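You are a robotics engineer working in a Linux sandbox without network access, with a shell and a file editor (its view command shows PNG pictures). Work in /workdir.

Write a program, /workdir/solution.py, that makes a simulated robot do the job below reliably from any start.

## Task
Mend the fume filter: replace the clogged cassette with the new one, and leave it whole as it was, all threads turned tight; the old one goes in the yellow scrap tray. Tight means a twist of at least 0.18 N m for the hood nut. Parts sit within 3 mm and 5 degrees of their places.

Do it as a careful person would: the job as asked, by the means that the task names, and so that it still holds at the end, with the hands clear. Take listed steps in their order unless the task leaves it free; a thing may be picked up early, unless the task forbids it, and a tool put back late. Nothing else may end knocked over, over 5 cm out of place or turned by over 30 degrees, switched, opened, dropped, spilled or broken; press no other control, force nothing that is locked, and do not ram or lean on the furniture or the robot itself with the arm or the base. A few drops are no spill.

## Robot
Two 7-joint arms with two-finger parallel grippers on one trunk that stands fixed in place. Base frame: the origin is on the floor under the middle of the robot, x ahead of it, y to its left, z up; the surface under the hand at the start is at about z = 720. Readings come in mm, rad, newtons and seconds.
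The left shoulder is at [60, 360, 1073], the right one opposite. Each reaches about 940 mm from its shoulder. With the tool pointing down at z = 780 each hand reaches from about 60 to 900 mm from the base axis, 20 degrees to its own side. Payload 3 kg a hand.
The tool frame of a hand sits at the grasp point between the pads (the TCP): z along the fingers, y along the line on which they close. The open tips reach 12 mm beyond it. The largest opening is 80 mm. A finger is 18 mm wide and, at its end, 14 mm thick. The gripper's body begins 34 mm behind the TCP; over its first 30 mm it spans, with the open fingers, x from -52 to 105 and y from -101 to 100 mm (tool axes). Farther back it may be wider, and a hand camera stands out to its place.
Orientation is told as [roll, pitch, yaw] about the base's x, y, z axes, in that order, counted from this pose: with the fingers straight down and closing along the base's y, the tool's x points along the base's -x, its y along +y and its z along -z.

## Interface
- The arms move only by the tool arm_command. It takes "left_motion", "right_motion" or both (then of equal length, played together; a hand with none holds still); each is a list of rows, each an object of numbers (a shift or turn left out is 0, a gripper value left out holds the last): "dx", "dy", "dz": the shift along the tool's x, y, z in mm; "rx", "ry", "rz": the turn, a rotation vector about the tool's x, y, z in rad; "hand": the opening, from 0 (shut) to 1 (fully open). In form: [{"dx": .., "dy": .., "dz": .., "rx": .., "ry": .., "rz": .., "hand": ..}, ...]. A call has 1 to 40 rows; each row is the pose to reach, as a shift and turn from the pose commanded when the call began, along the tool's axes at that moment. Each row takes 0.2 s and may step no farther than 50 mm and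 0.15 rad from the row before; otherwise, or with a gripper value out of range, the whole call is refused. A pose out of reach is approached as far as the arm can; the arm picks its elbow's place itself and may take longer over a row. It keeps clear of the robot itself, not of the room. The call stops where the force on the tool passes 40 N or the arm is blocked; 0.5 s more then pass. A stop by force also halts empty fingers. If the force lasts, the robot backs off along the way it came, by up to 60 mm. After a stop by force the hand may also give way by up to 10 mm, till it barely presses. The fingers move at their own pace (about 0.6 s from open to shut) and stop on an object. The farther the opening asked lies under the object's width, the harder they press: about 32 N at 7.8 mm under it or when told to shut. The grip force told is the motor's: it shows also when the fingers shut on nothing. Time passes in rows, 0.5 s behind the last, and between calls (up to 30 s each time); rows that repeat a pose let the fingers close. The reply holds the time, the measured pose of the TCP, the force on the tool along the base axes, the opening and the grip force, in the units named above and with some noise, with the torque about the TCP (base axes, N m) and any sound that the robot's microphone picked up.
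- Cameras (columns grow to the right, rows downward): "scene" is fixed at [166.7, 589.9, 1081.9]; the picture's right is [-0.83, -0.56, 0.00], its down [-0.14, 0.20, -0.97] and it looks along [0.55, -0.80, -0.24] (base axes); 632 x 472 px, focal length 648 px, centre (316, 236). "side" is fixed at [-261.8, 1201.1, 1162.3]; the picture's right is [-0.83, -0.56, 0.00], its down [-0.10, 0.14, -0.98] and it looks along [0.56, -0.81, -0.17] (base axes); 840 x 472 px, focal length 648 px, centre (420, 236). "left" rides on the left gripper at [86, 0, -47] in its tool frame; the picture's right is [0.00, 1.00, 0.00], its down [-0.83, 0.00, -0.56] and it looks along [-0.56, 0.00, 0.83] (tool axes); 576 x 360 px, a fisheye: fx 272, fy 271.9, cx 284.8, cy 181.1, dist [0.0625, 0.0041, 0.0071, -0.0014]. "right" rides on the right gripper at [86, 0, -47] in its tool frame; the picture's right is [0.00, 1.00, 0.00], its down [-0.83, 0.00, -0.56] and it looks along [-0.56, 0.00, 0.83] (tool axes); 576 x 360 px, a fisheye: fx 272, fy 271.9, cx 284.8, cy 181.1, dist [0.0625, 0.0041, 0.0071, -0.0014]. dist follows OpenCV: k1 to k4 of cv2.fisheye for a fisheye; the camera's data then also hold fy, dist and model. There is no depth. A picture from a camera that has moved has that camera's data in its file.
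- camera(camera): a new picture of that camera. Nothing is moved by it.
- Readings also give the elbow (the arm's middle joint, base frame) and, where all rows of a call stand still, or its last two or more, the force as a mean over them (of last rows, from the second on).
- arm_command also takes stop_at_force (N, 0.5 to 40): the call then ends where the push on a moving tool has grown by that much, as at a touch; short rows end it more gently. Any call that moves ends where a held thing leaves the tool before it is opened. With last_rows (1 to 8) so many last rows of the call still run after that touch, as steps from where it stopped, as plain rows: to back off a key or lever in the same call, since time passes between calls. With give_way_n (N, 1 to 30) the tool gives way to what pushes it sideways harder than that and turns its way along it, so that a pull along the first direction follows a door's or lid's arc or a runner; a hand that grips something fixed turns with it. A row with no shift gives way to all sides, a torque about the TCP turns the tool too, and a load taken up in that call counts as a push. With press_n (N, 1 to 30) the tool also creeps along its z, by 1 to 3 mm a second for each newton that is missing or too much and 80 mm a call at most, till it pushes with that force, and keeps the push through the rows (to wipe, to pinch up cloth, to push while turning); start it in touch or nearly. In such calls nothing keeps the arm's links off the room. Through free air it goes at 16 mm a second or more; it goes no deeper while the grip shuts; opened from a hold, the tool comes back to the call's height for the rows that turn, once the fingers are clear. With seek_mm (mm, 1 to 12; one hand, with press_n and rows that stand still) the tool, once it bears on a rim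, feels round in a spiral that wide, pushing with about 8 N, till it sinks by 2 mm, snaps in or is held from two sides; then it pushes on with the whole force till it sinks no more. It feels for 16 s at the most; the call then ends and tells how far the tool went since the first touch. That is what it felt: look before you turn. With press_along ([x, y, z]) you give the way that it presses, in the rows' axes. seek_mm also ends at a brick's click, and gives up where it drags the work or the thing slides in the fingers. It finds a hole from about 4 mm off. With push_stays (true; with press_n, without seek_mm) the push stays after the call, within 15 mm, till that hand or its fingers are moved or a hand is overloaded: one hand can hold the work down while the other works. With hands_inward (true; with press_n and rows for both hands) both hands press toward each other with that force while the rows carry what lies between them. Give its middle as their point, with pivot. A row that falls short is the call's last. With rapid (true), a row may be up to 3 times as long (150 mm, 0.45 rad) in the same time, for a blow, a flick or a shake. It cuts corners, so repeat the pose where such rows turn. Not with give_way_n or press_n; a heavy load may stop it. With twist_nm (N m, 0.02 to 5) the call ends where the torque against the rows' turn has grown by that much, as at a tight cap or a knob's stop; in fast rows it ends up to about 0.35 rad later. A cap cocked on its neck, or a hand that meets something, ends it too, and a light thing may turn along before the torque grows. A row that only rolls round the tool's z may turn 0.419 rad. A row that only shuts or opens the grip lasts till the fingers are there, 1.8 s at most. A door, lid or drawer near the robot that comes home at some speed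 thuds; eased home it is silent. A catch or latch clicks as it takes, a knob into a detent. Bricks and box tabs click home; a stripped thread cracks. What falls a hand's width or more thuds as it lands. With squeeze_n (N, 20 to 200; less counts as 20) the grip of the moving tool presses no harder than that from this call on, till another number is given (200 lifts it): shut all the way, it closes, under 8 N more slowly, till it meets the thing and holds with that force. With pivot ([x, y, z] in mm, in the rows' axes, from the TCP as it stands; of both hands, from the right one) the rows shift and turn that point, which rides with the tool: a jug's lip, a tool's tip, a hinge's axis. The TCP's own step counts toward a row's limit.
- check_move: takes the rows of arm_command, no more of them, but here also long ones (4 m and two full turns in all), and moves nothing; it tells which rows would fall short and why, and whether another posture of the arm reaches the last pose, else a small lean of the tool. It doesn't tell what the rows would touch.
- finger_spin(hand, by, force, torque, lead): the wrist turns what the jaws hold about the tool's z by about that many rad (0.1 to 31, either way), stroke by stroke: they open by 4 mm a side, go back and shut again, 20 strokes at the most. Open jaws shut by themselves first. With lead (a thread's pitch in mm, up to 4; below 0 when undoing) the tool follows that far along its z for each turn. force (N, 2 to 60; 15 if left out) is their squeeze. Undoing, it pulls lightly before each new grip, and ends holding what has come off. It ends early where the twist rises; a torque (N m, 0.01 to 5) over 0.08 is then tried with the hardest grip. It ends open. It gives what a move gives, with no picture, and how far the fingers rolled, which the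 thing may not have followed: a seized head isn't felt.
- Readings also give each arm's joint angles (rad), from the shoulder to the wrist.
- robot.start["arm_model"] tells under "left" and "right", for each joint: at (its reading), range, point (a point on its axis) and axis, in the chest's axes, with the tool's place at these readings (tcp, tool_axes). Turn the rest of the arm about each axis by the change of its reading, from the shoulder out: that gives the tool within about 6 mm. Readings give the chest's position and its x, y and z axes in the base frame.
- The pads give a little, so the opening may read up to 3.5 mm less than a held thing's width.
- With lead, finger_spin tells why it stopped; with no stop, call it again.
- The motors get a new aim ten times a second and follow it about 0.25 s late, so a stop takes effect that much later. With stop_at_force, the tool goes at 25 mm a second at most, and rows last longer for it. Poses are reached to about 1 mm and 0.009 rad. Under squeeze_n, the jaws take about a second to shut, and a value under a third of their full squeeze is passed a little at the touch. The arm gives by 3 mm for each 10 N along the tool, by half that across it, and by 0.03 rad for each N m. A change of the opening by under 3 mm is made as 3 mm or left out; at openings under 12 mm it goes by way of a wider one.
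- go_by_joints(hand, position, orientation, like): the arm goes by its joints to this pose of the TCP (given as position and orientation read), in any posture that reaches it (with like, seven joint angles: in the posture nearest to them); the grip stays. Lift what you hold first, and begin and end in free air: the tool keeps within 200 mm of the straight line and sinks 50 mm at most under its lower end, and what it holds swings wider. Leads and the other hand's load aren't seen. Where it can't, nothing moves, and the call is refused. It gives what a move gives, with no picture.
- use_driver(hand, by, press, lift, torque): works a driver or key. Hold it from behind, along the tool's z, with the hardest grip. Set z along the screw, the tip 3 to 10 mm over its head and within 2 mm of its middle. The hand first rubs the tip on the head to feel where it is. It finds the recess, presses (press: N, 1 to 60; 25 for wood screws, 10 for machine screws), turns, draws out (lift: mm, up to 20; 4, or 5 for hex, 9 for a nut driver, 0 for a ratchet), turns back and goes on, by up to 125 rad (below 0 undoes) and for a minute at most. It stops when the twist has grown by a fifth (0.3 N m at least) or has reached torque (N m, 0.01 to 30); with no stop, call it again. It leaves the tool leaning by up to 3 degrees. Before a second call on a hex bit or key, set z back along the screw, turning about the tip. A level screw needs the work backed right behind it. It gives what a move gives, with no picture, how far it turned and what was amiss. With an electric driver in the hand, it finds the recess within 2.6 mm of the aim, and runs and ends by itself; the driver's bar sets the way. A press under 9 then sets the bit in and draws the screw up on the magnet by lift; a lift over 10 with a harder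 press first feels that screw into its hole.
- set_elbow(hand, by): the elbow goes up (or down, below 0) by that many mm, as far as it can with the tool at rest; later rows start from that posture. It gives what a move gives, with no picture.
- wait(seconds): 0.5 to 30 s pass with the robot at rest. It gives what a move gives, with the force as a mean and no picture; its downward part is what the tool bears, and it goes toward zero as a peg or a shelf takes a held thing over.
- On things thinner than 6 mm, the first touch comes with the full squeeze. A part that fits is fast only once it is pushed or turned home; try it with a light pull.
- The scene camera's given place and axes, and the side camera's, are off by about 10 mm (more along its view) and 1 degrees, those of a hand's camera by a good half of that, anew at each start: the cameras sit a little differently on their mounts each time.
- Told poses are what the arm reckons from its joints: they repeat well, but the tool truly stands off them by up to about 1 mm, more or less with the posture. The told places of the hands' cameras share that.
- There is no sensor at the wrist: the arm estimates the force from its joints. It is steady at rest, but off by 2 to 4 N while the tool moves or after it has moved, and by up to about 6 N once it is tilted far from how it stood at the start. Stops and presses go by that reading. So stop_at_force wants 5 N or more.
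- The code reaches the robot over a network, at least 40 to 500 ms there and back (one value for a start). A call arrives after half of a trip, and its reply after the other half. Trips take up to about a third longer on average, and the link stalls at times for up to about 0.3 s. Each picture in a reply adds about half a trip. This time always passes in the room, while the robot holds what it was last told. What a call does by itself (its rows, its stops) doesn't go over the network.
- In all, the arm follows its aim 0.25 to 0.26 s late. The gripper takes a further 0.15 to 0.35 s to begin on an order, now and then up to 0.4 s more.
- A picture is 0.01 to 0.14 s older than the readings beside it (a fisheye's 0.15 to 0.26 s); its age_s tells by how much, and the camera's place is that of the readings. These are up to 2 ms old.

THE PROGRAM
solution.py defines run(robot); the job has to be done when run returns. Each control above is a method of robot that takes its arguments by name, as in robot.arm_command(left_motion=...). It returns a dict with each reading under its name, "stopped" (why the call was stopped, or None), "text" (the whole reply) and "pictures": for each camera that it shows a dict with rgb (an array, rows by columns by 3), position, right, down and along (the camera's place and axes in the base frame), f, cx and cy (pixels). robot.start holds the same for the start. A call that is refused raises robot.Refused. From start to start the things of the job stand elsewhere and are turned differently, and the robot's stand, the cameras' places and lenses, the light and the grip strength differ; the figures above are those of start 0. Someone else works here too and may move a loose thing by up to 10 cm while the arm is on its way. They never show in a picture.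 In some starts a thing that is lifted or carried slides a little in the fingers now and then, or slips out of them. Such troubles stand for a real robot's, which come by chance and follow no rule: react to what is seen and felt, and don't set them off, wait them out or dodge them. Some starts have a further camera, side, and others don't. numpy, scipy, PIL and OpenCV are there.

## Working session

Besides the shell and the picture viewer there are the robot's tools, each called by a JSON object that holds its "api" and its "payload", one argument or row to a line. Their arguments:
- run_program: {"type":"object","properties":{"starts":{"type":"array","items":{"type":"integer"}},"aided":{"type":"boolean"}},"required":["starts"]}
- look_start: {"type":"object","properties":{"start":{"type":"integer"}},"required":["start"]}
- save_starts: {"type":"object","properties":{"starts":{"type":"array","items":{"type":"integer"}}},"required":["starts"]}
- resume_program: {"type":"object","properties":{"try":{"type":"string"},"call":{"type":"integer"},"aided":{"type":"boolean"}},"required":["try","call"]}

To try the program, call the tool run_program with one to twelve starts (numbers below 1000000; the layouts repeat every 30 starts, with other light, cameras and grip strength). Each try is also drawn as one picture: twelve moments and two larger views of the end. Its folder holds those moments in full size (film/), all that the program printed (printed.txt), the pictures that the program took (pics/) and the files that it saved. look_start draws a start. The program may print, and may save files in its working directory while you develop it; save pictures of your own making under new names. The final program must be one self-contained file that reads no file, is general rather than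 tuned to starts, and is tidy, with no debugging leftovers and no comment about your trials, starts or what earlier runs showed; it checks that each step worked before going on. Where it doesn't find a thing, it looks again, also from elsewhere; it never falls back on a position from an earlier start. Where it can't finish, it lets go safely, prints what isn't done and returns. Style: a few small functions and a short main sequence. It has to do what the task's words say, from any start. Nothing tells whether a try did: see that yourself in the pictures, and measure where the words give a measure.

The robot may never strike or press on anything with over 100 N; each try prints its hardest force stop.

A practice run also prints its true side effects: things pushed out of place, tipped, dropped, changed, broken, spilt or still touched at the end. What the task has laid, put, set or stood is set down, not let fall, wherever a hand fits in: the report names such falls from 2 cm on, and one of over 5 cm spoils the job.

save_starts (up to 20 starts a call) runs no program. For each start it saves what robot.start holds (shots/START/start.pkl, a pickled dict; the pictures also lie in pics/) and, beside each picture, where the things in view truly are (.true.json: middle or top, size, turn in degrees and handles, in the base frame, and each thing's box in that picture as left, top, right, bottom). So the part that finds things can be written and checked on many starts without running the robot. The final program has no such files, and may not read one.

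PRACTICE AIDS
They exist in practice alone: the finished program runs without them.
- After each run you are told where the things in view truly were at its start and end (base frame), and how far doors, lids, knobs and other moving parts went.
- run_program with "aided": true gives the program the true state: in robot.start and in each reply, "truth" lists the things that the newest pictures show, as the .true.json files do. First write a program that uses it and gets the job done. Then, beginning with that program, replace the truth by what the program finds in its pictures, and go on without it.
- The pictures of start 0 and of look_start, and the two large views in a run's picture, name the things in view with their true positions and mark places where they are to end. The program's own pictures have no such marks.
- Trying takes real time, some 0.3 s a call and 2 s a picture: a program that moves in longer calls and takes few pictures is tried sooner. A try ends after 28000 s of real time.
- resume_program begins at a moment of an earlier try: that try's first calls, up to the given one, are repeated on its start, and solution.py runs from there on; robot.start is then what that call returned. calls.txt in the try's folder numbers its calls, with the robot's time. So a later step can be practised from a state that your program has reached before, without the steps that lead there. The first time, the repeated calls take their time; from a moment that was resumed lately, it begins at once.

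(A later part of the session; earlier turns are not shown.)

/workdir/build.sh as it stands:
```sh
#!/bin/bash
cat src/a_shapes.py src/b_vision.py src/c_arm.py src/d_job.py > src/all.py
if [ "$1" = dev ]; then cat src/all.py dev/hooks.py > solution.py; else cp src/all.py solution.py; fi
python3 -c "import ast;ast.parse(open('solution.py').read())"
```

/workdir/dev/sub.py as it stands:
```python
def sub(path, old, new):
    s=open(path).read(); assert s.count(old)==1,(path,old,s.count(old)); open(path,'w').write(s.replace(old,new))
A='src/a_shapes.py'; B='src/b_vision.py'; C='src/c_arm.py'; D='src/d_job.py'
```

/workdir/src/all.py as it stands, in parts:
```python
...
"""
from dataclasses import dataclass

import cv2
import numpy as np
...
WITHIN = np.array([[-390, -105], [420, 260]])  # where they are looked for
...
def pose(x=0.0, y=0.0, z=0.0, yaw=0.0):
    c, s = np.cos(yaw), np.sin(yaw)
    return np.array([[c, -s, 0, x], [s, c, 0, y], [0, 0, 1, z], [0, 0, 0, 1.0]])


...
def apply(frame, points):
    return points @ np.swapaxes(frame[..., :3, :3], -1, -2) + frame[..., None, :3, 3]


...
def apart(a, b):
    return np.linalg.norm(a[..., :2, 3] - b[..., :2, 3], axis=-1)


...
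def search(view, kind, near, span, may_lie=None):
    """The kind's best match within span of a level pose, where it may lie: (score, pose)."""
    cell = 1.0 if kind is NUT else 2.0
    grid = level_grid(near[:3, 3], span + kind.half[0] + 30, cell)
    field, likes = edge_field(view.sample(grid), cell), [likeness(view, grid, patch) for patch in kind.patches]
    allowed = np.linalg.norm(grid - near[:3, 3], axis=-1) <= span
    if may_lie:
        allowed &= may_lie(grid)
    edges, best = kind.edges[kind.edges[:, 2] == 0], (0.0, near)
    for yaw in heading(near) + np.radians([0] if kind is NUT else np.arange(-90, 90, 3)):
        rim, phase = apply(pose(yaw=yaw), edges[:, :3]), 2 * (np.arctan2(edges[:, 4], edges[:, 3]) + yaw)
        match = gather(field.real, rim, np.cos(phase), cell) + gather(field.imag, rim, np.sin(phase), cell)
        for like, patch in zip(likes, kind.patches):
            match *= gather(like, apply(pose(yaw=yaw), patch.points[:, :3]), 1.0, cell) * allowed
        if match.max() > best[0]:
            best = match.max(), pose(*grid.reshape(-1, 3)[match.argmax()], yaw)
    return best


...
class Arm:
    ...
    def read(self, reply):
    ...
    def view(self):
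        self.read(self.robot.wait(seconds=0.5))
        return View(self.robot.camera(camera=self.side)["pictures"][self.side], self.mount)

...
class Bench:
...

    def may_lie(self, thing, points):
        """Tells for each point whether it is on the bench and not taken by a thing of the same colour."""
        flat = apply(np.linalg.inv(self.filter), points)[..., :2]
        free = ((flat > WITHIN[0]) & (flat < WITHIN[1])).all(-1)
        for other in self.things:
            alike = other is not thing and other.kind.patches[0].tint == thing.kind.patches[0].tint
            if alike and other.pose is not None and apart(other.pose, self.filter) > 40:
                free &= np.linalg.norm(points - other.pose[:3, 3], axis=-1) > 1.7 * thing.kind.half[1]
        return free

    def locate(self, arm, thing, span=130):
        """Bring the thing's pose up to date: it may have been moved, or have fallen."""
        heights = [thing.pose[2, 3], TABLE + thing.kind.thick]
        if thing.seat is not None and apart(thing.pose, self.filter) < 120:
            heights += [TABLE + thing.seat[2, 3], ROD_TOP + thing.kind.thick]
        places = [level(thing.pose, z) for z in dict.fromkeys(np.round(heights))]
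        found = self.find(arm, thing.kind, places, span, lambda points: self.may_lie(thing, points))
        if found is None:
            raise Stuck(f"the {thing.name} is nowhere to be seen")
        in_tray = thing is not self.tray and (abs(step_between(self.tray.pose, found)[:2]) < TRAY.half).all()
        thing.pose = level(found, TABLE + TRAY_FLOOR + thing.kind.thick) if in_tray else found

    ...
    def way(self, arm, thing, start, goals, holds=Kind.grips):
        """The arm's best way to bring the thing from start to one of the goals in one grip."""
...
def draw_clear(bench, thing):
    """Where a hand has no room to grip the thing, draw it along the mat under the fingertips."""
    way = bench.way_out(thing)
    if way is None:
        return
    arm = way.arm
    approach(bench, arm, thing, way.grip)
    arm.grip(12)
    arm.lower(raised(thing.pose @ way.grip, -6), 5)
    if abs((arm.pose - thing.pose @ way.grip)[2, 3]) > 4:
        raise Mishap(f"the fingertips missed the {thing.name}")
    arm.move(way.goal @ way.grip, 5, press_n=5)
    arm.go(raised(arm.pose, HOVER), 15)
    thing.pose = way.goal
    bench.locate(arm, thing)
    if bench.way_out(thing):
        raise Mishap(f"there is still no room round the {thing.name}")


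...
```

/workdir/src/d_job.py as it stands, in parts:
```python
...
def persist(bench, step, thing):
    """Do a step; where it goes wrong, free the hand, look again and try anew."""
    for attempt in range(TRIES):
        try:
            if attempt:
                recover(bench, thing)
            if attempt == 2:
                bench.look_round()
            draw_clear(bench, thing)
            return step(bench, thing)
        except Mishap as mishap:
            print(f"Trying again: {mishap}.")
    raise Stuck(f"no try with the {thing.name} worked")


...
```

View /tmp/a.png

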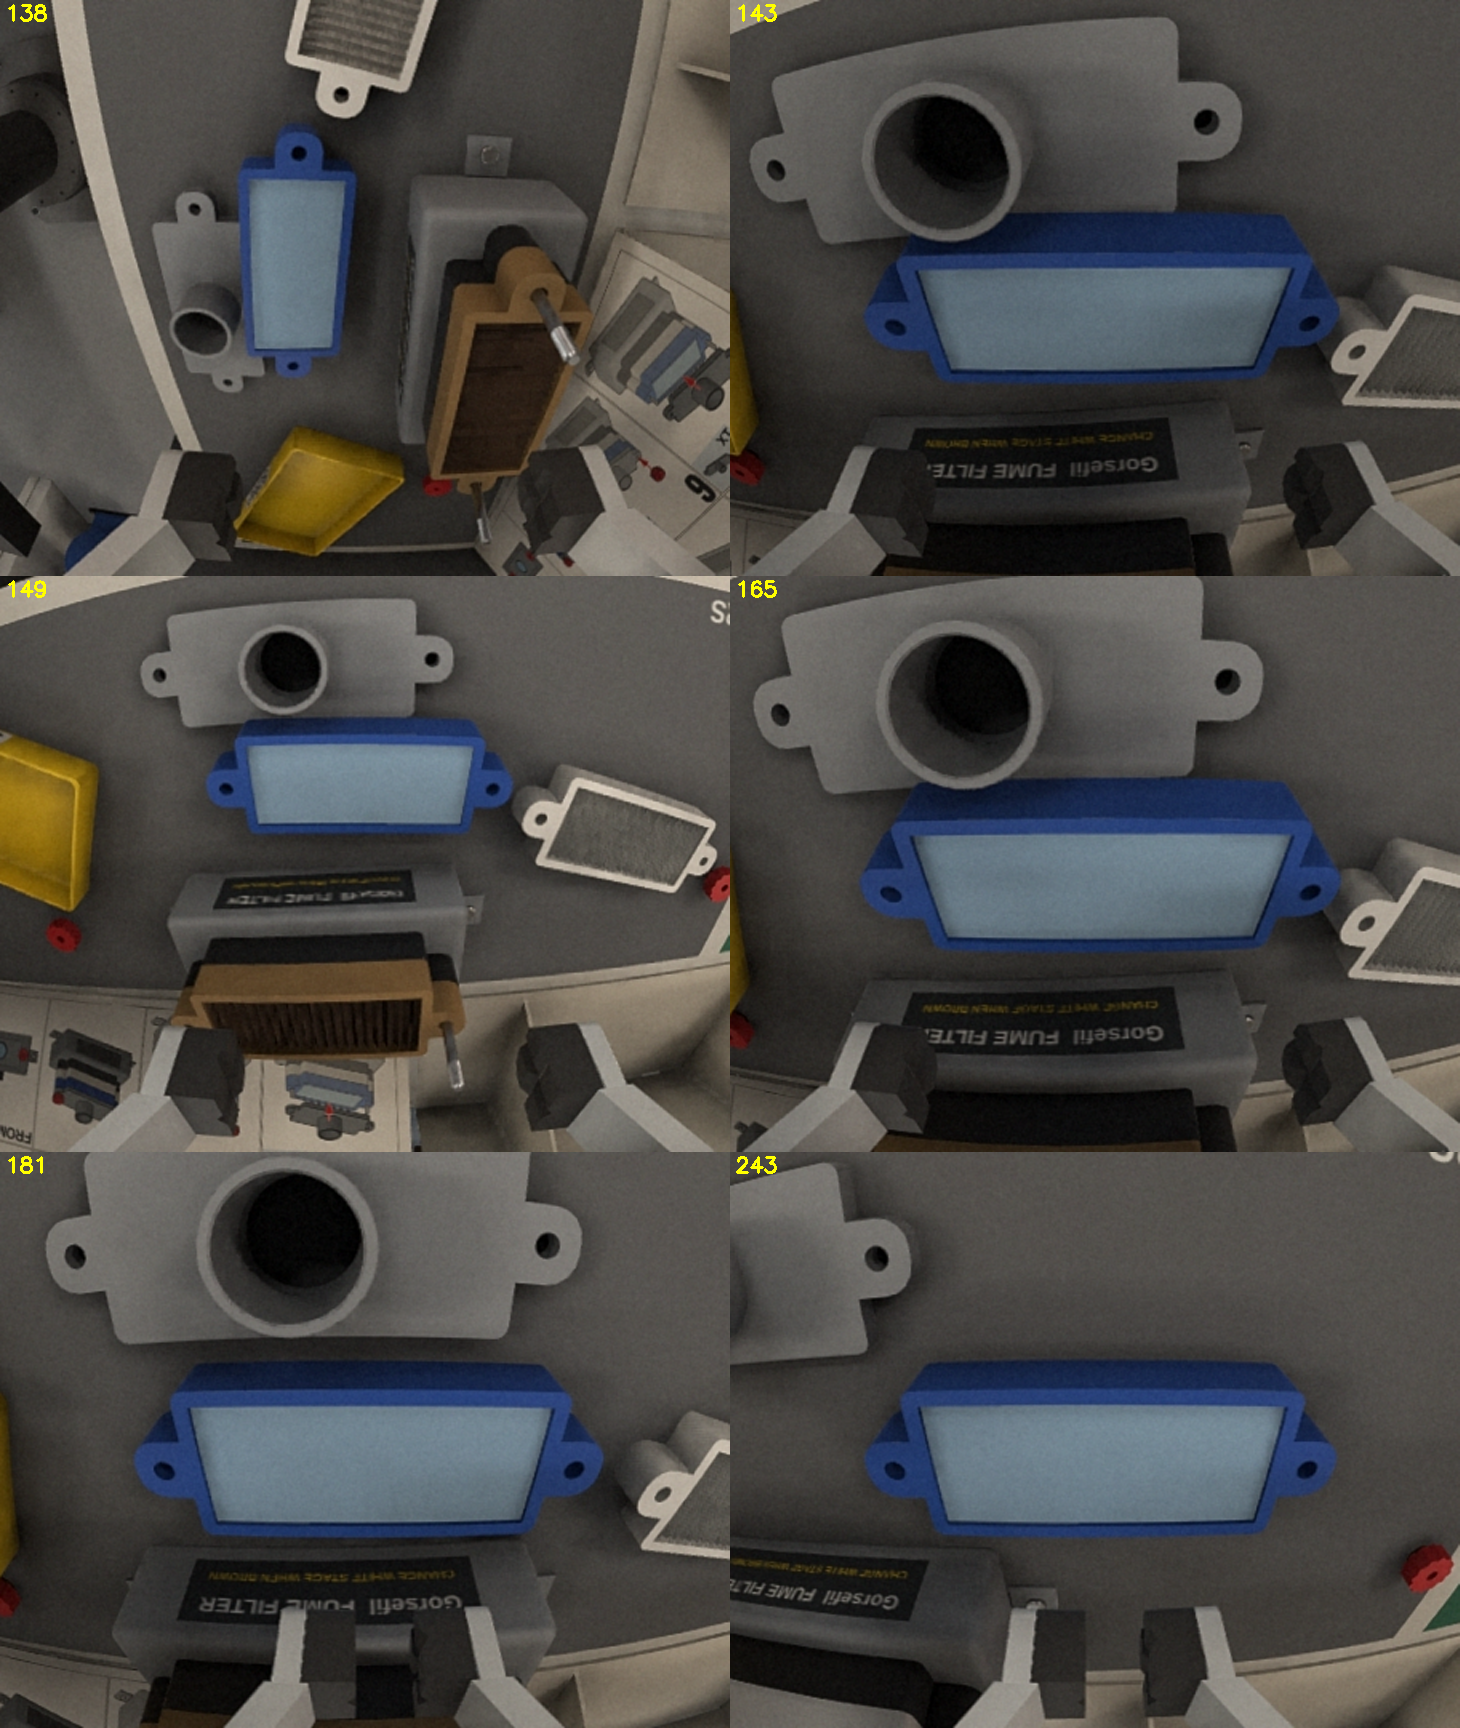

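```bash
cd /workdir && for r in runs/01[4-9]* runs/02[01]* runs/028* runs/030*; do if grep -q "slipped\|slid" $r/printed.txt 2>/dev/null; then echo "== $r: $(grep -h 'slipped\|slid\|Stopped' $r/printed.txt | cut -c1-70 | sed 's/Trying again: //' | tr '\n' '|')"; [ -f $r/log.txt ] && grep -B2 -A3 "slipped" $r/log.txt | grep "taken\|slipped\|locate" | cut -c1-150; fi; done; cat dev/drop2.py
```

```text
== runs/016_start17: the hood nut has slid in the fingers.|Stopped: no try with the hood nut worked. Not done: g hood nut, g hood|
== runs/018_start44: the hood nut slipped out of the fingers.|the hood nut slipped out of the fingers.|the hood nut slipped out of the fingers.|the inlet hood slipped out of the fingers.|the fleece cassette slipped out of the fingers.|the clogged cassette slipped out of the fingers.|the new cassette slipped out of the fingers.|the fleece cassette slipped out of the fingers.|the fleece cassette slipped out of the fingers.|the inlet hood slipped out of the fingers.|the hood nut slipped out of the fingers.|the hood nut slipped out of the fingers.|
 299.2 #59 !! Mishap the hood nut slipped out of the fingers in take
 875.3 #103 !! Mishap the hood nut slipped out of the fingers in take
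 877.8 #106   locate hood nut [674.7 101.9 861.0][0.0 0.0 -110.1] est-true [-0.3 -2.1 2.5] dyaw -0.1 tilt 0
1159.9 #121 !! Mishap the hood nut slipped out of the fingers in move
1219.7 #155 !! Mishap the inlet hood slipped out of the fingers in take
1275.5 #191 !! Mishap the fleece cassette slipped out of the fingers in take
1346.6 #232 !! Mishap the clogged cassette slipped out of the fingers in take
1430.1 #276 !! Mishap the new cassette slipped out of the fingers in take
1434.3 #280   locate new cassette [657.0 455.1 740.0][0.0 0.0 101.0] est-true [-0.0 0.1 0.0] dyaw 0.0 tilt 0
1495.9 #313 !! Mishap the fleece cassette slipped out of the fingers in take
1500.3 #317   locate fleece cassette [539.6 267.4 740.0][0.0 0.0 116.6] est-true [0.6 0.4 0.0] dyaw -0.4 tilt 0
1519.2 #326 !! Mishap the fleece cassette slipped out of the fingers in move
1523.4 #330   locate fleece cassette [543.4 266.3 740.0][0.0 0.0 115.0] est-true [0.4 0.3 0.0] dyaw 0.0 tilt 0
1579.7 #362 !! Mishap the inlet hood slipped out of the fingers in take
1583.7 #366   locate inlet hood [533.0 90.1 728.0][0.0 0.0 59.3] est-true [-0.0 0.1 0.0] dyaw 0.3 tilt 0
1635.8 #397 !! Mishap the hood nut slipped out of the fingers in take
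1640.1 #401   locate hood nut [580.8 411.8 735.0][0.0 0.0 -60.2] est-true [-0.2 0.8 0.5] dyaw -31.2 tilt 0
1700.8 #433 !! Mishap the hood nut slipped out of the fingers in take
1705.0 #437   locate hood nut [660.7 320.1 735.0][0.0 0.0 -120.6] est-true [-0.3 0.1 0.5] dyaw 15.4 tilt 0
== runs/018_start52: the hood nut slipped out of the fingers.|the hood nut slipped out of the fingers.|the inlet hood slipped out of the fingers.|Stopped: no try with the inlet hood worked. Not done: park the inlet h|
 286.0 #58 !! Mishap the hood nut slipped out of the fingers in take
 288.8 #61   locate hood nut [726.4 184.7 861.0][0.0 0.0 -99.2] est-true [1.4 -1.3 2.5] dyaw -1.2 tilt 0
 732.3 #99 !! Mishap the hood nut slipped out of the fingers in take
 735.3 #102   locate hood nut [725.9 52.4 861.0][0.0 0.0 -119.5] est-true [0.9 -1.6 2.5] dyaw 0.5 tilt 0
1147.8 #138 !! Mishap the inlet hood slipped out of the fingers in take
== runs/018_start58: the hood nut slipped out of the fingers.|the hood nut slipped out of the fingers.|the inlet hood slipped out of the fingers.|the fleece cassette slipped out of the fingers.|the clogged cassette slipped out of the fingers.|the new cassette slipped out of the fingers.|the fleece cassette slipped out of the fingers.|the inlet hood slipped out of the fingers.|the hood nut slipped out of the fingers.|the hood nut slipped out of the fingers.|
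 301.9 #61 !! Mishap the hood nut slipped out of the fingers in take
 305.1 #64   locate hood nut [774.6 84.9 861.0][0.0 0.0 -117.9] est-true [-0.4 -1.1 2.5] dyaw 0.1 tilt 0
 847.8 #103 !! Mishap the hood nut slipped out of the fingers in take
 850.9 #106   locate hood nut [777.8 -42.3 861.0][0.0 0.0 -108.7] est-true [2.8 3.7 2.5] dyaw 0.3 tilt 0
1163.7 #143 !! Mishap the inlet hood slipped out of the fingers in take
1231.0 #178 !! Mishap the fleece cassette slipped out of the fingers in take
1313.9 #218 !! Mishap the clogged cassette slipped out of the fingers in take
1407.7 #261 !! Mishap the new cassette slipped out of the fingers in take
1412.7 #265   locate new cassette [701.8 245.8 740.0][0.0 0.0 50.7] est-true [-0.2 0.8 0.0] dyaw -0.3 tilt 0
1484.8 #298 !! Mishap the fleece cassette slipped out of the fingers in take
1489.7 #302   locate fleece cassette [600.2 -49.2 740.0][0.0 0.0 88.8] est-true [-0.8 0.8 0.0] dyaw -0.2 tilt 0
1556.3 #334 !! Mishap the inlet hood slipped out of the fingers in take
1561.4 #338   locate inlet hood [598.8 250.4 728.0][0.0 0.0 88.0] est-true [-0.2 1.4 0.0] dyaw -0.0 tilt 0
1629.6 #370 !! Mishap the hood nut slipped out of the fingers in take
1709.5 #407 !! Mishap the hood nut slipped out of the fingers in take
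1714.7 #411   locate hood nut [750.2 173.1 735.0][0.0 0.0 -150.3] est-true [-0.8 1.1 0.5] dyaw 36.7 tilt 0
== runs/020_start51: the inlet hood slipped out of the fingers.|
 553.1 #110 !! Mishap the inlet hood slipped out of the fingers in move
== runs/020_start54: the fleece cassette slipped out of the fingers.|
 749.9 #205 !! Mishap the fleece cassette slipped out of the fingers in move
 753.9 #209   locate fleece cassette [612.3 199.1 740.0][0.0 0.0 89.1] est-true [0.3 0.1 0.0] dyaw 0.1 tilt 0
== runs/021_start134: the inlet hood has slid in the fingers.|
== runs/028_start128: the hood nut slipped out of the fingers.|the hood nut slipped out of the fingers.|the hood nut slipped out of the fingers.|Stopped: no try with the hood nut worked. Not done: park the hood nut,|
 306.1 #62 !! Mishap the hood nut slipped out of the fingers in move
 308.7 #65   locate hood nut [718.6 202.4 735.0][0.0 0.0 83.3] est-true [1.6 0.4 0.5] dyaw -8.7 tilt 0
 332.7 #76 !! Mishap the hood nut slipped out of the fingers in move
 620.2 #136 !! Mishap the hood nut slipped out of the fingers in move
== runs/030_start204: the fleece cassette slipped out of the fingers.|
== runs/030_start206: the inlet hood slipped out of the fingers.|the inlet hood has slid in the fingers.|the inlet hood slipped out of the fingers.|
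== runs/030_start208: the new cassette slipped out of the fingers.|

# ---- drop loads from the travel height, somewhere on the way
_rng = np.random.default_rng(int(__import__("time").time() * 1000) % 100000)
_dropped = set()
_wrap(None, "persist", before=lambda b, s, t: _state.update(step=(s.__name__, id(t)), bench=b))
_travel = Arm.travel
def _travel_drop(arm, goal):
    if arm.load and _state["step"] not in _dropped:
        _dropped.add(_state["step"]); b = _state["bench"]
        over = pose(*(b.tray.pose @ pose(_rng.uniform(-60, 60), _rng.uniform(-25, 25)))[:2, 3], TRAVEL, heading(arm.pose))
        if arm.load is b.nuts[1] and _state["step"][0] == "park" and arm.reach_left(over) > 5:
            at = over
        elif _rng.random() < 0.45:
            way = arm.way_to(raised(goal, TRAVEL - goal[2, 3]), 10); at = way[int(len(way) * _rng.uniform(0.15, 1))]
        else:
            return _travel(arm, goal)
        arm.go(at, 25)
        _p("DROP", _state["step"][0], arm.load.name, "at", _f((np.linalg.inv(b.filter) @ at)[:2, 3], 0), "tray" if at is over else "")
        arm.robot.arm_command(**{arm.side + "_motion": [{"hand": (arm.width + 6) / 80}] * 2})
        r = arm.robot.wait(seconds=1); name = arm.load.name
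        arm.grip(0)
    _travel(arm, goal)
Arm.travel = _travel_drop
```

```bash
cd /workdir && cat dev/exp_twist.py; grep -l -i "crack" runs/*/printed.txt runs/*/log.txt 2>/dev/null; for r in runs/0*; do if grep -q "exp_twist\|twist_nm" $r/solution.py 2>/dev/null; then echo $r; fi; done | tr '\n' ' '; for r in runs/019_start44 runs/009_start1 runs/010_start1; do echo "== $r"; head -c 2500 $r/printed.txt; done
```

```text
def run(robot):
    robot=_Robot(robot); bench=Bench(robot)
    nuts = bench.find(bench.arms[1], BOTH_NUTS, [raised(bench.filter, 133)], 450)
    bench.filter=level(nuts,TABLE)
    arm=bench.nearest(bench.filter); bench.calibrate(arm); bench.filter=arm.filter
    rnd=np.random.default_rng(int(abs(arm.mount[0])*1000))
    for t in bench.things[:5]: t.pose=arm.filter@t.seat
    bench.things=bench.things[:5]
    def yaws():
        c=[t for t in _state["truth"] if t.get("name")=="hood nut"]; return [int(t["yaw"]) for t in sorted(c,key=lambda t:-t["centre"][1])]
    def sp(by,**k):
        r=arm.read(robot.finger_spin(hand=arm.side,by=by,**k))
        _p("SP %.1f"%by,k.get("torque"),yaws(),"rolled",r["fingers rolled"],"strokes",r["strokes"],arm.stopped,_f((arm.pose-hand)[:3,3]), "CRACK" if "crack" in r["text"] else "")
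    hands=[]
    for nut in bench.nuts:
        hand=nut.pose@bench.way(arm,nut,nut.pose,nut.pose[None]).grip; hands.append(hand)
        arm.travel(raised(hand,50)); arm.grip(49); arm.view(); arm.lower(hand,5)
        sp(-rnd.uniform(2.6,5.2),force=30,lead=-1.0); arm.rise()
    for hand in hands:
        arm.travel(raised(hand,50)); arm.grip(49); arm.view(); arm.lower(hand,5)
        sp(31,force=30,lead=1.0,torque=0.3)
        w=arm.wrist; arm.grip(0); g=_state["reply"][arm.side+"_grasp_force"]
        arm.command([{"rz":0.07*i} for i in range(1,7)],twist_nm=0.25); _p("NIP",yaws(),"wrist",w,arm.wrist,"grip",g,arm.stopped,_ft(arm))
        arm.grip(39)
        sp(0.6,force=30,torque=0.25)
        arm.rise(); _p("UP",yaws())
    robot.wait(seconds=10); arm.view(); _p("LATER",yaws())
runs/008_start1 runs/015_start10 runs/015_start13 runs/015_start2 runs/015_start21 runs/015_start26 runs/015_start4 runs/015_start5 runs/015_start7 == runs/019_start44
start [675.1 235.2 885. ] w 49.0  [([675.0, 236.0, 851.0], -90.0)] [-1.4, 0.8, 2.9] [-0.06, -0.2, -0.06]
gripped [674.8 235.7 859. ] w 24.8  [([675.0, 236.0, 851.0], -90.0)] [-1.7, 0.1, 0.7] [-0.37, -0.01, -0.06]
pull held=False [675.1 235.9 866.9] w 24.8  [([675.0, 236.0, 859.0], -90.0)] [-0.1, 0.7, 1.7] [-0.02, -0.01, -0.01]
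dropped [674.8 235.8 885.2] w 30.9  [([675.0, 236.0, 851.0], -90.0)] [-0.3, 1.3, 2.0] [-0.12, 0.01, -0.03]
gripped [674.7 235.3 859. ] w 24.8  [([675.0, 236.0, 851.0], -90.0)] [-1.9, -1.3, 0.6] [0.17, 0.0, -0.2]
pull held=True [674.9 235.6 859.2] w 24.8 stopped in row 4 (left hand): the force on the tool changed  [([675.0, 236.0, 851.0], -90.0)] [-0.3, 0.5, 1.0] [-0.1, -0.14, -0.11]
turned back 0.5 [674.9 235.3 859.1] w 24.8  [([675.0, 236.0, 851.0], -61.0)] [-2.4, -1.5, 1.0] [0.05, -0.03, -0.07]
pull held=False [675.3 236.  867.2] w 24.8  [([676.0, 237.0, 859.0], -61.0)] [0.7, 1.4, -0.2] [-0.14, -0.01, 0.01]
dropped [675.1 236.2 884.7] w 30.9  [([675.0, 236.0, 851.0], -60.0)] [0.4, 0.8, 1.6] [-0.12, 0.07, -0.09]
gripped [674.6 235.6 859.2] w 24.8  [([675.0, 236.0, 851.0], -60.0)] [-1.4, 0.8, 0.0] [-0.13, -0.1, -0.16]
pull held=True [674.7 235.5 859.5] w 24.8 stopped in row 3 (left hand): the force on the tool changed  [([675.0, 236.0, 851.0], -60.0)] [-0.3, -0.1, 1.6] [-0.05, -0.03, -0.11]
turned back 0.5 [674.4 235.5 859.2] w 24.8  [([675.0, 236.0, 852.0], -31.0)] [0.6, 1.0, 1.9] [-0.14, 0.04, -0.2]
pull held=False [674.7 236.6 867.2] w 24.8  [([675.0, 237.0, 859.0], -31.0)] [0.3, 0.3, -0.5] [0.03, 0.04, -0.22]
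dropped [675.  235.2 884.8] w 30.9  [([675.0, 236.0, 851.0], -31.0)] [0.5, 0.3, 0.1] [0.01, -0.01, -0.26]
gripped [674.3 235.7 858.9] w 25.2  [([675.0, 236.0, 851.0], -31.0)] [-2.7, 0.8, 3.0] [-0.18, 0.09, -0.11]
time_s: 412.9
left_position: [675.3, 235.0, 859.8]
left_orientation: [-0.003, 0.002, -0.787]
left_wrist_force: [-0.2, 0.8, 1.4]
left_mean force: [-0.2, 0.77, 1.35]
left_moment: [-0.18, -0.08, -0.08]
left_grip_width: 39.4
left_grasp_force: 0.0
left_joint angles: [0.162, 0.522, 0.04, 1.915, -0.028, 0.71, -0.569]
left_elbow: [284.9, 319.9, 1306.0]
right_position: [379.4, -350.0, 1099.5]
right_orientation: [0.0, -0.003, 0.002]
right_wrist_force: [1.7, 0.0, -1.3]
right_mean force: [1.7, 0.11, -1.23]
right_moment: [-0.01, 0.19, -0.06]
right_grip_width: 79.9
right_grasp_force: 0.1
right_joint angles:
spin [675.3 235.  859.8] w 39.4  [([675.0, 236.0, 851.0], -29.0)] [-0.1, 0.7, 1.4] [-0.17, -0.05, -0.08]
== runs/009_start1
free- yaw -0.743 Mz -0.163 39.0 0.0 []
free+ yaw -0.838 Mz -0.207 39.0 0.0 []
grip left t 916.1 [675.1, 85.9, 853.5] [-0.002, 0.002, -0.838] F [-4.0, 0.7, 3.2] M [-0.09, -0.07, -0.3] w 25.0 31.0 stop None
gripped yaw -0.838 Mz -0.2 25.0 30.8 []
twist yaw -0.867 Mz -0.22 25.0 30.9 []
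twist yaw -0.894 Mz -0.173 25.0 31.1 []
   TRUTH hood nut [([675.0, 86.0, 845.0], -20.0, 0, [838.0, 853.0])]
twist yaw -0.929 Mz -0.15 25.0 30.8 []
twist yaw -0.958 Mz -0.03 25.0 30.8 []
   TRUTH hood nut [([675.0, 86.0, 845.0], -22.0, 0, [838.0, 853.0])]
twist yaw -0.984 Mz -0.037 25.0 30.9 []
twist yaw -1.012 Mz -0.03 25.2 31.0 []
   TRUTH hood nut [([675.0, 86.0, 845.0], -25.0, 0, [838.0, 853.0])]
twist yaw -1.045 Mz -0.06 25.2 31.4 []
twist yaw -1.077 Mz -0.07 25.2 30.5 []
   TRUTH hood nut [([675.0, 86.0, 845.0], -29.0, 0, [838.0, 853.0])]
twist yaw -1.105 Mz -0.023 25.2 30.7 []
twist yaw -1.131 Mz 0.023 25.2 30.8 []
   TRUTH hood nut [([675.0, 86.0, 845.0], -31.0, 0, [838.0, 853.0])]
twist yaw -1.161 Mz 0.06 25.2 31.2 []
twist yaw -1.195 Mz 0.07 25.2 30.8 []
   TRUTH hood nut [([675.0, 86.0, 845.0], -34.0, 0, [838.0, 853.0])]
twist yaw -1.229 Mz 0.117 25.2 31.0 []
twist yaw -1.253 Mz 0.123 25.2 31.2 []
   TRUTH hood nut [([675.0, 86.0, 845.0], -35.0, 0, [838.0, 853.0])]
twist yaw -1.283 Mz 0.107 25.5 30.9 []
twist yaw -1.316 Mz 0.067 25.5 31.0 []
   TRUTH hood nut [([675.0, 86.0, 845.0], -36.0, 0, [838.0, 853.0])]
twist yaw -1.347 Mz 0.017 25.5 30.8 []
twist yaw -1.379 Mz -0.067 25.5 31.6 []
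   TRUTH hood nut [([675.0, 86.0, 845.0], -36.0, 0, [838.0, 853.0])]
twist yaw -1.408 Mz -0.16 25.5 31.4 []
twist yaw -1.436 Mz -0.133 25.5 31.2 []
   TRUTH hood nut [([675.0, 86.0, 845.0], -36.0, 0, [838.0, 853.0])]
twist yaw -1.466 Mz -0.187 25.5 31.1 []
twist yaw -1.501 Mz -0.26 25.5 30.8 []
   TRUTH hood nut [([675.0, 86.0, 845.0], -36.0, 0, [838.0, 853.0])]
twist yaw -1.53 Mz -0.283 25.2 30.9 []
twist yaw -1.562 Mz -0.3 25.2 30.9 []
   TRUTH hood nut [([675.0, 86.0, 845.0], -34.0, 0, [838.0, 853.0])]
grip left t 1060.8 [675.2, 85.3, 853.7] [-0.007, 0.0, -1.561] F [-1.1, -2.0, 1.1] M [0.1, -0.1, -0.15] w 48.1 0.1 stop None
open yaw -1.561 Mz -0.15 48.1 0.0 []
   TRUTH hood nut [([675.0, 86.0, 845.0], -33.0, 0, [838.0, 853.0])]
grip left t 1067.7 [675.2, 85.3, 853.6] [-0.005, 0.0, -1.566] F [-1.2, -2.0, 1.3] M [0.15, -0.16, -0.28] w 25.2 31.2 stop None
untwist yaw -1.534 Mz -0.34 25.2 31.0 []
untwist yaw -1.501 Mz -0.317 25.2 31.4 []
   TRUTH hood nut [([675.0, 86.0, 845.0], -29.0,== runs/010_start1
grip left t 905.4 [675.2, 85.9, 853.6] [-0.004, 0.0, -0.836] F [-0.5, 1.4, 0.4] M [-0.24, -0.04, -0.12] w 25.0 30.7 stop None
twist left t 907.4 [675.2, 86.0, 853.6] [-0.003, 0.002, -1.082] F [-0.8, 0.4, 0.3] M [-0.16, -0.08, 0.02] w 25.2 31.5 stop None
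{'stopped': None, 'time_s': 907.4}
grip left t 909.1 [675.2, 86.0, 853.5] [-0.004, 0.002, -1.093] F [-1.8, 0.6, 0.4] M [-0.14, -0.01, -0.16] w 39.0 0.0 stop None
   TRUTH hood nut [([675.0, 86.0, 845.0], -29.0, 0, [838.0, 853.0])]
grip left t 911.5 [675.2, 86.0, 853.6] [-0.004, 0.0, -1.087] F [-3.7, 1.4, 4.3] M [-0.15, -0.05, -0.02] w 25.2 31.1 stop None
twist left t 913.4 [675.2, 86.0, 853.6] [-0.003, 0.003, -1.333] F [-1.8, -0.6, -0.9] M [-0.02, -0.05, 0.02] w 25.5 30.9 stop None
{'stopped': None, 'time_s': 913.4}
grip left t 915.0 [675.2, 86.0, 853.6] [-0.004, 0.004, -1.339] F [-0.7, -0.1, -1.3] M [-0.06, 0.02, -0.17] w 38.5 0.1 stop None
   TRUTH hood nut [([675.0, 86.0, 845.0], -37.0, 0, [838.0, 853.0])]
grip left t 917.4 [675.2, 86.0, 853.6] [-0.003, 0.004, -1.335] F [-1.3, 0.1, 0.4] M [-0.06, 0.04, -0.07] w 25.5 31.2 stop None
twist left t 919.3 [675.2, 85.6, 853.6] [-0.004, 0.004, -1.589] F [-1.2, 0.1, 0.6] M [-0.01, -0.04, -0.14] w 25.5 31.5 stop None
{'stopped': None, 'time_s': 919.3}
grip left t 921.8 [675.2, 85.6, 853.5] [-0.003, 0.002, -1.595] F [-1.2, 0.1, 0.6] M [-0.02, 0.0, -0.15] w 39.3 0.1 stop None
   TRUTH hood nut [([675.0, 86.0, 845.0], -38.0, 0, [838.0, 853.0])]
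grip left t 924.0 [675.2, 85.6, 853.6] [-0.004, 0.0, -1.599] F [0.5, 0.0, 0.5] M [-0.06, 0.01, -0.28] w 25.2 31.5 stop None
twist left t 925.9 [675.2, 85.8, 853.6] [-0.005, 0.004, -1.827] F [0.6, -1.6, 0.9] M [0.11, -0.14, 0.1] w 25.2 31.1 stop None
{'stopped': None, 'time_s': 925.9}
grip left t 928.0 [675.2, 85.8, 853.5] [-0.002, 0.002, -1.831] F [-0.9, -1.4, 0.8] M [0.15, -0.1, -0.16] w 39.3 0.0 stop None
   TRUTH hood nut [([675.0, 86.0, 845.0], -41.0, 0, [838.0, 853.0])]
grip left t 930.3 [675.2, 85.9, 853.5] [0.0, 0.0, -1.824] F [1.4, -1.8, 0.5] M [0.04, -0.25, 0.0] w 25.2 31.3 stop None
twist left t 932.1 [675.6, 86.5, 853.4] [-0.002, -0.006, -2.086] F [2.9, 1.0, -0.5] M [-0.11, -0.12, 0.03] w 25.7 31.3 stop None
{'stopped': None, 'time_s': 932.1}
grip left t 933.9 [675.2, 86.1, 853.4] [-0.002, -0.006, -2.087] F [-1.8, -0.3, 0.1] M [0.01, -0.08, -0.04] w 38.5 0.0 stop None
   TRUTH hood nut [([675.0, 86.0, 845.0], -44.0, 0, [838.0, 853.0])]
grip left t 936.4 [675.3, 86.0, 853.4] [0.0, -0.006, -2.087] F [0.5, -0.8, 0.1] M
```

```bash
cd /workdir && python3 - <<'EOF'
exec(open('dev/sub.py').read())
sub(D,'''    if abs((arm.pose - thing.pose @ way.grip)[2, 3]) > 4:
''','''    if not -4 < (arm.pose - thing.pose @ way.grip)[2, 3] < 14:  # one side of it may rest on something
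''')
sub(D,'''    def may_lie(self, thing, points):
        """Tells for each point whether it is on the bench and not taken by a thing of the same colour."""
        flat = apply(np.linalg.inv(self.filter), points)[..., :2]
        free = ((flat > WITHIN[0]) & (flat < WITHIN[1])).all(-1)
        for other in self.things:
            alike = other is not thing and other.kind.patches[0].tint == thing.kind.patches[0].tint
            if alike and other.pose is not None and apart(other.pose, self.filter) > 40:
                free &= np.linalg.norm(points - other.pose[:3, 3], axis=-1) > 1.7 * thing.kind.half[1]
        return free
''','''    def may_lie(self, thing, points, eye):
        """Tells for each point whether it is on the bench and not in line with a thing of the same colour."""
        flat = apply(np.linalg.inv(self.filter), points)[..., :2]
        free = ((flat > WITHIN[0]) & (flat < WITHIN[1])).all(-1)
        rays = (points - eye) / np.linalg.norm(points - eye, axis=-1, keepdims=True)
        for other in self.things:
            alike = other is not thing and other.kind.patches[0].tint == thing.kind.patches[0].tint
            if alike and other.pose is not None and apart(other.pose, self.filter) > 40:
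                free &= np.linalg.norm(np.cross(rays, other.pose[:3, 3] - eye), axis=-1) > 1.3 * thing.kind.half[1]
        return free
''')
sub(D,"lambda points: self.may_lie(thing, points))","partial(self.may_lie, thing))")
sub(A,"from dataclasses import dataclass\n","from dataclasses import dataclass\nfrom functools import partial\n")
sub(B,"allowed &= may_lie(grid)","allowed &= may_lie(grid, view.camera[:3, 3])")
EOF
./build.sh dev; awk 'length>115' src/all.py; cp -r src dev/src_v5
```

```text
(no output)
```

{"api": "run_program", "payload": {
  "starts": [209,131,210,163,204,208],
  "aided": true
}}

```text
start 209: the program ran to its end; ended at 1470 s after 360 calls; force stops 0; side effects: none; picture: runs/037_start209/film.png
truly, at the start (base frame, mm): carbon cassette middle [775.0, 170.0, 780.0], turned -90.0 degrees; new cassette middle [734.0, 344.0, 730.0], turned 60.0 degrees; fleece cassette middle [775.0, 170.0, 820.0], turned -90.0 degrees; inlet hood middle [775.0, 170.0, 847.0], turned -90.0 degrees; hood nut middle [775.0, 236.0, 845.0], turned -90.0 degrees; hood nut middle [775.0, 104.0, 845.0], turned -90.0 degrees; clogged cassette middle [775.0, 170.0, 800.0], turned -90.0 degrees; yellow scrap tray top [678.0, -14.0, 724.0], turned -81.0 degrees; whale rib middle [674.0, 558.0, 750.0], turned -90.0 degrees; whale rib middle [675.0, 594.0, 770.0], turned -90.0 degrees; yellow scrap tray middle [678.0, -14.0, 732.0], turned -81.0 degrees; whale rib middle [675.0, 630.0, 757.0], turned -90.0 degrees
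truly, at the end (base frame, mm): carbon cassette middle [775.0, 170.0, 780.0], turned -90.0 degrees; new cassette middle [775.0, 170.0, 800.0], turned 90.0 degrees; fleece cassette middle [774.0, 170.0, 820.0], turned -90.0 degrees; inlet hood middle [774.0, 170.0, 847.0], turned -90.0 degrees; hood nut middle [775.0, 236.0, 845.0], turned -157.0 degrees; hood nut middle [775.0, 104.0, 845.0], turned -131.0 degrees; clogged cassette middle [676.0, -14.0, 734.0], turned -81.0 degrees; yellow scrap tray top [677.0, -14.0, 724.0], turned -81.0 degrees; vacuum former sheet frame middle [705.0, -530.0, 1023.0], slid to 190.0 (shut 0.0, open 190.0)
truly, parts that move: vacuum former sheet frame slides from 0 (shut) to 190 (open) mm: 190 at the start, 190 to 190 on the way, 190 at the end

start 131: the program ran to its end; ended at 1495 s after 375 calls; force stops 0; side effects: none; picture: runs/037_start131/film.png
truly, at the start (base frame, mm): carbon cassette middle [775.0, 70.0, 780.0], turned -90.0 degrees; new cassette middle [748.0, 282.0, 730.0], turned -2.0 degrees; fleece cassette middle [775.0, 70.0, 820.0], turned -90.0 degrees; inlet hood middle [775.0, 70.0, 847.0], turned -90.0 degrees; hood nut middle [775.0, 136.0, 845.0], turned -90.0 degrees; hood nut middle [775.0, 4.0, 845.0], turned -90.0 degrees; clogged cassette middle [775.0, 70.0, 800.0], turned -90.0 degrees; yellow scrap tray top [752.0, -142.0, 724.0], turned -60.0 degrees; yellow scrap tray middle [752.0, -142.0, 732.0], turned -60.0 degrees; vacuum former sheet frame middle [705.0, -630.0, 1023.0], slid to 190.0 (shut 0.0, open 190.0)
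truly, at the end (base frame, mm): carbon cassette middle [775.0, 70.0, 780.0], turned -90.0 degrees; new cassette middle [775.0, 69.0, 800.0], turned -90.0 degrees; fleece cassette middle [775.0, 69.0, 820.0], turned -90.0 degrees; inlet hood middle [775.0, 69.0, 847.0], turned -90.0 degrees; hood nut middle [775.0, 136.0, 845.0], turned -129.0 degrees; hood nut middle [775.0, 4.0, 845.0], turned -70.0 degrees; clogged cassette middle [750.0, -141.0, 734.0], turned 120.0 degrees; yellow scrap tray top [751.0, -142.0, 724.0], turned -60.0 degrees; vacuum former sheet frame middle [705.0, -630.0, 1023.0], slid to 190.0 (shut 0.0, open 190.0)
truly, parts that move: vacuum former sheet frame slides from 0 (shut) to 190 (open) mm: 190 at the start, 190 to 190 on the way, 190 at the end

start 210: the program ran to its end; ended at 1033 s after 365 calls; force stops 0; side effects: none; picture: runs/037_start210/film.png
truly, at the start (base frame, mm): carbon cassette middle [725.0, -30.0, 780.0], turned -90.0 degrees; new cassette middle [634.0, 123.0, 730.0], turned -175.0 degrees; fleece cassette middle [725.0, -30.0, 820.0], turned -90.0 degrees; inlet hood middle [725.0, -30.0, 847.0], turned -90.0 degrees; hood nut middle [725.0, 36.0, 845.0], turned -90.0 degrees; hood nut middle [725.0, -96.0, 845.0], turned -90.0 degrees; clogged cassette middle [725.0, -30.0, 800.0], turned -90.0 degrees; yellow scrap tray top [700.0, -266.0, 724.0], turned -88.0 degrees; whale rib middle [625.0, 394.0, 770.0], turned -90.0 degrees; whale rib middle [624.0, 358.0, 750.0], turned -90.0 degrees; whale rib middle [625.0, 430.0, 757.0], turned -90.0 degrees; yellow scrap tray middle [700.0, -266.0, 732.0], turned -88.0 degrees; rib comb middle [625.0, 430.0, 729.0], turned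 -90.0 degrees; whale rib middle [625.0, 466.0, 743.0], turned -90.0 degrees; whale rib middle [625.0, 502.0, 766.0], turned -90.0 degrees; leaflet middle [911.0, 250.0, 853.0], turned 90.0 degrees
truly, at the end (base frame, mm): carbon cassette middle [725.0, -30.0, 780.0], turned -90.0 degrees; new cassette middle [725.0, -31.0, 800.0], turned 90.0 degrees; fleece cassette middle [725.0, -29.0, 820.0], turned -90.0 degrees; inlet hood middle [726.0, -30.0, 847.0], turned -90.0 degrees; hood nut middle [665.0, -58.0, 727.0], turned -33.0 degrees; hood nut middle [725.0, -96.0, 851.0], turned 156.0 degrees; clogged cassette middle [699.0, -266.0, 734.0], turned -89.0 degrees; yellow scrap tray top [700.0, -266.0, 724.0], turned -88.0 degrees; whale rib middle [625.0, 394.0, 770.0], turned -90.0 degrees; whale rib middle [624.0, 358.0, 750.0], turned -90.0 degrees; whale rib middle [625.0, 430.0, 757.0], turned -90.0 degrees; whale rib middle [625.0, 502.0, 766.0], turned -90.0 degrees; whale rib middle [625.0, 466.0, 743.0], turned -90.0 degrees
Trying again: the clogged cassette slipped out of the fingers.
Trying again: the hood nut has moved.
Trying again: the fingertips missed the hood nut.
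Trying again: there is still no room round the hood nut.
Trying again: the fingertips missed the hood nut.
Trying again: the fingertips missed the hood nut.
Trying again: the fingertips missed the hood nut.
Trying again: the fingertips missed the hood nut.
Trying again: the fingertips missed the hood nut.
Stopped: no try with the hood nut worked. Not done: refit the hood nut, run down the hood nut, run down the hood nut, tighten the hood nut, tighten the hood nut, tighten the hood nut, tighten the hood nut.

start 163: the program ran to its end; ended at 1514 s after 369 calls; force stops 0; side effects: none; picture: runs/037_start163/film.png
truly, at the start (base frame, mm): carbon cassette middle [725.0, -30.0, 780.0], turned -90.0 degrees; new cassette middle [621.0, 136.0, 730.0], turned 24.0 degrees; fleece cassette middle [725.0, -30.0, 820.0], turned -90.0 degrees; inlet hood middle [725.0, -30.0, 847.0], turned -90.0 degrees; hood nut middle [725.0, 36.0, 845.0], turned -90.0 degrees; hood nut middle [725.0, -96.0, 845.0], turned -90.0 degrees; clogged cassette middle [725.0, -30.0, 800.0], turned -90.0 degrees; yellow scrap tray top [603.0, -217.0, 724.0], turned -95.0 degrees; yellow scrap tray middle [603.0, -217.0, 732.0], turned -95.0 degrees; leaflet middle [911.0, 250.0, 853.0], turned 90.0 degrees; whale rib middle [624.0, 358.0, 750.0], turned -90.0 degrees; whale rib middle [625.0, 394.0, 770.0], turned -90.0 degrees
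truly, at the end (base frame, mm): carbon cassette middle [725.0, -30.0, 780.0], turned -90.0 degrees; new cassette middle [726.0, -31.0, 800.0], turned 90.0 degrees; fleece cassette middle [726.0, -30.0, 820.0], turned -90.0 degrees; inlet hood middle [725.0, -29.0, 847.0], turned -90.0 degrees; hood nut middle [725.0, 36.0, 845.0], turned -111.0 degrees; hood nut middle [725.0, -96.0, 845.0], turned -128.0 degrees; clogged cassette middle [605.0, -216.0, 734.0], turned -95.0 degrees; yellow scrap tray top [604.0, -217.0, 724.0], turned -95.0 degrees; whale rib middle [625.0, 394.0, 770.0], turned -90.0 degrees; whale rib middle [624.0, 358.0, 750.0], turned -90.0 degrees; whale rib middle [625.0, 430.0, 757.0], turned -90.0 degrees; whale rib middle [625.0, 502.0, 766.0], turned -90.0 degrees; whale rib middle [625.0, 466.0, 743.0], turned -90.0 degrees
truly, parts that move: vacuum former sheet frame slides from 0 (shut) to 190 (open) mm: 190 at the start, 190 to 190 on the way, 190 at the end

start 204: the program ran to its end; ended at 1622 s after 375 calls; force stops 1, the hardest at 117 N; side effects: none; picture: runs/037_start204/film.png
truly, at the start (base frame, mm): carbon cassette middle [775.0, 20.0, 780.0], turned -90.0 degrees; new cassette middle [717.0, 205.0, 730.0], turned 77.0 degrees; fleece cassette middle [775.0, 20.0, 820.0], turned -90.0 degrees; inlet hood middle [775.0, 20.0, 847.0], turned -90.0 degrees; hood nut middle [775.0, 86.0, 845.0], turned -90.0 degrees; hood nut middle [775.0, -46.0, 845.0], turned -90.0 degrees; clogged cassette middle [775.0, 20.0, 800.0], turned -90.0 degrees; yellow scrap tray top [661.0, -206.0, 724.0], turned -117.0 degrees; yellow scrap tray middle [661.0, -206.0, 732.0], turned -117.0 degrees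; vacuum former sheet frame middle [705.0, -680.0, 1023.0], slid to 190.0 (shut 0.0, open 190.0); whale rib middle [674.0, 408.0, 750.0], turned -90.0 degrees
truly, at the end (base frame, mm): carbon cassette middle [775.0, 20.0, 780.0], turned -90.0 degrees; new cassette middle [775.0, 20.0, 800.0], turned 90.0 degrees; fleece cassette middle [776.0, 20.0, 820.0], turned -90.0 degrees; inlet hood middle [775.0, 20.0, 847.0], turned -90.0 degrees; hood nut middle [775.0, 86.0, 845.0], turned -169.0 degrees; hood nut middle [775.0, -46.0, 845.0], turned -139.0 degrees; clogged cassette middle [662.0, -205.0, 734.0], turned -117.0 degrees; yellow scrap tray top [661.0, -206.0, 724.0], turned -117.0 degrees
truly, parts that move: vacuum former sheet frame slides from 0 (shut) to 190 (open) mm: 190 at the start, 190 to 190 on the way, 190 at the end
Trying again: turning a hood nut failed (the force on the tool passed its limit at 117 N (the readings are from after the stop); the commanded pose is now the measured one).

start 208: the program ran to its end; ended at 1594 s after 383 calls; force stops 0; side effects: none; picture: runs/037_start208/film.png
truly, at the start (base frame, mm): carbon cassette middle [775.0, 20.0, 780.0], turned -90.0 degrees; new cassette middle [703.0, 246.0, 730.0], turned -130.0 degrees; fleece cassette middle [775.0, 20.0, 820.0], turned -90.0 degrees; inlet hood middle [775.0, 20.0, 847.0], turned -90.0 degrees; hood nut middle [775.0, 86.0, 845.0], turned -90.0 degrees; hood nut middle [775.0, -46.0, 845.0], turned -90.0 degrees; clogged cassette middle [775.0, 20.0, 800.0], turned -90.0 degrees; yellow scrap tray top [706.0, -182.0, 724.0], turned -108.0 degrees; whale rib middle [675.0, 444.0, 770.0], turned -90.0 degrees; whale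 rib middle [674.0, 408.0, 750.0], turned -90.0 degrees; whale rib middle [675.0, 480.0, 757.0], turned -90.0 degrees; rib comb middle [675.0, 480.0, 729.0], turned -90.0 degrees; whale rib middle [675.0, 516.0, 743.0], turned -90.0 degrees; whale rib middle [675.0, 552.0, 766.0], turned -90.0 degrees; leaflet middle [961.0, 300.0, 853.0], turned 90.0 degrees
truly, at the end (base frame, mm): carbon cassette middle [775.0, 20.0, 780.0], turned -90.0 degrees; new cassette middle [775.0, 20.0, 800.0], turned -89.0 degrees; fleece cassette middle [774.0, 20.0, 820.0], turned -90.0 degrees; inlet hood middle [774.0, 20.0, 847.0], turned -90.0 degrees; hood nut middle [775.0, 86.0, 845.0], turned -163.0 degrees; hood nut middle [775.0, -46.0, 845.0], turned -132.0 degrees; clogged cassette middle [706.0, -181.0, 734.0], turned -108.0 degrees; yellow scrap tray top [706.0, -182.0, 724.0], turned -108.0 degrees
Trying again: a hood nut still turns.
```

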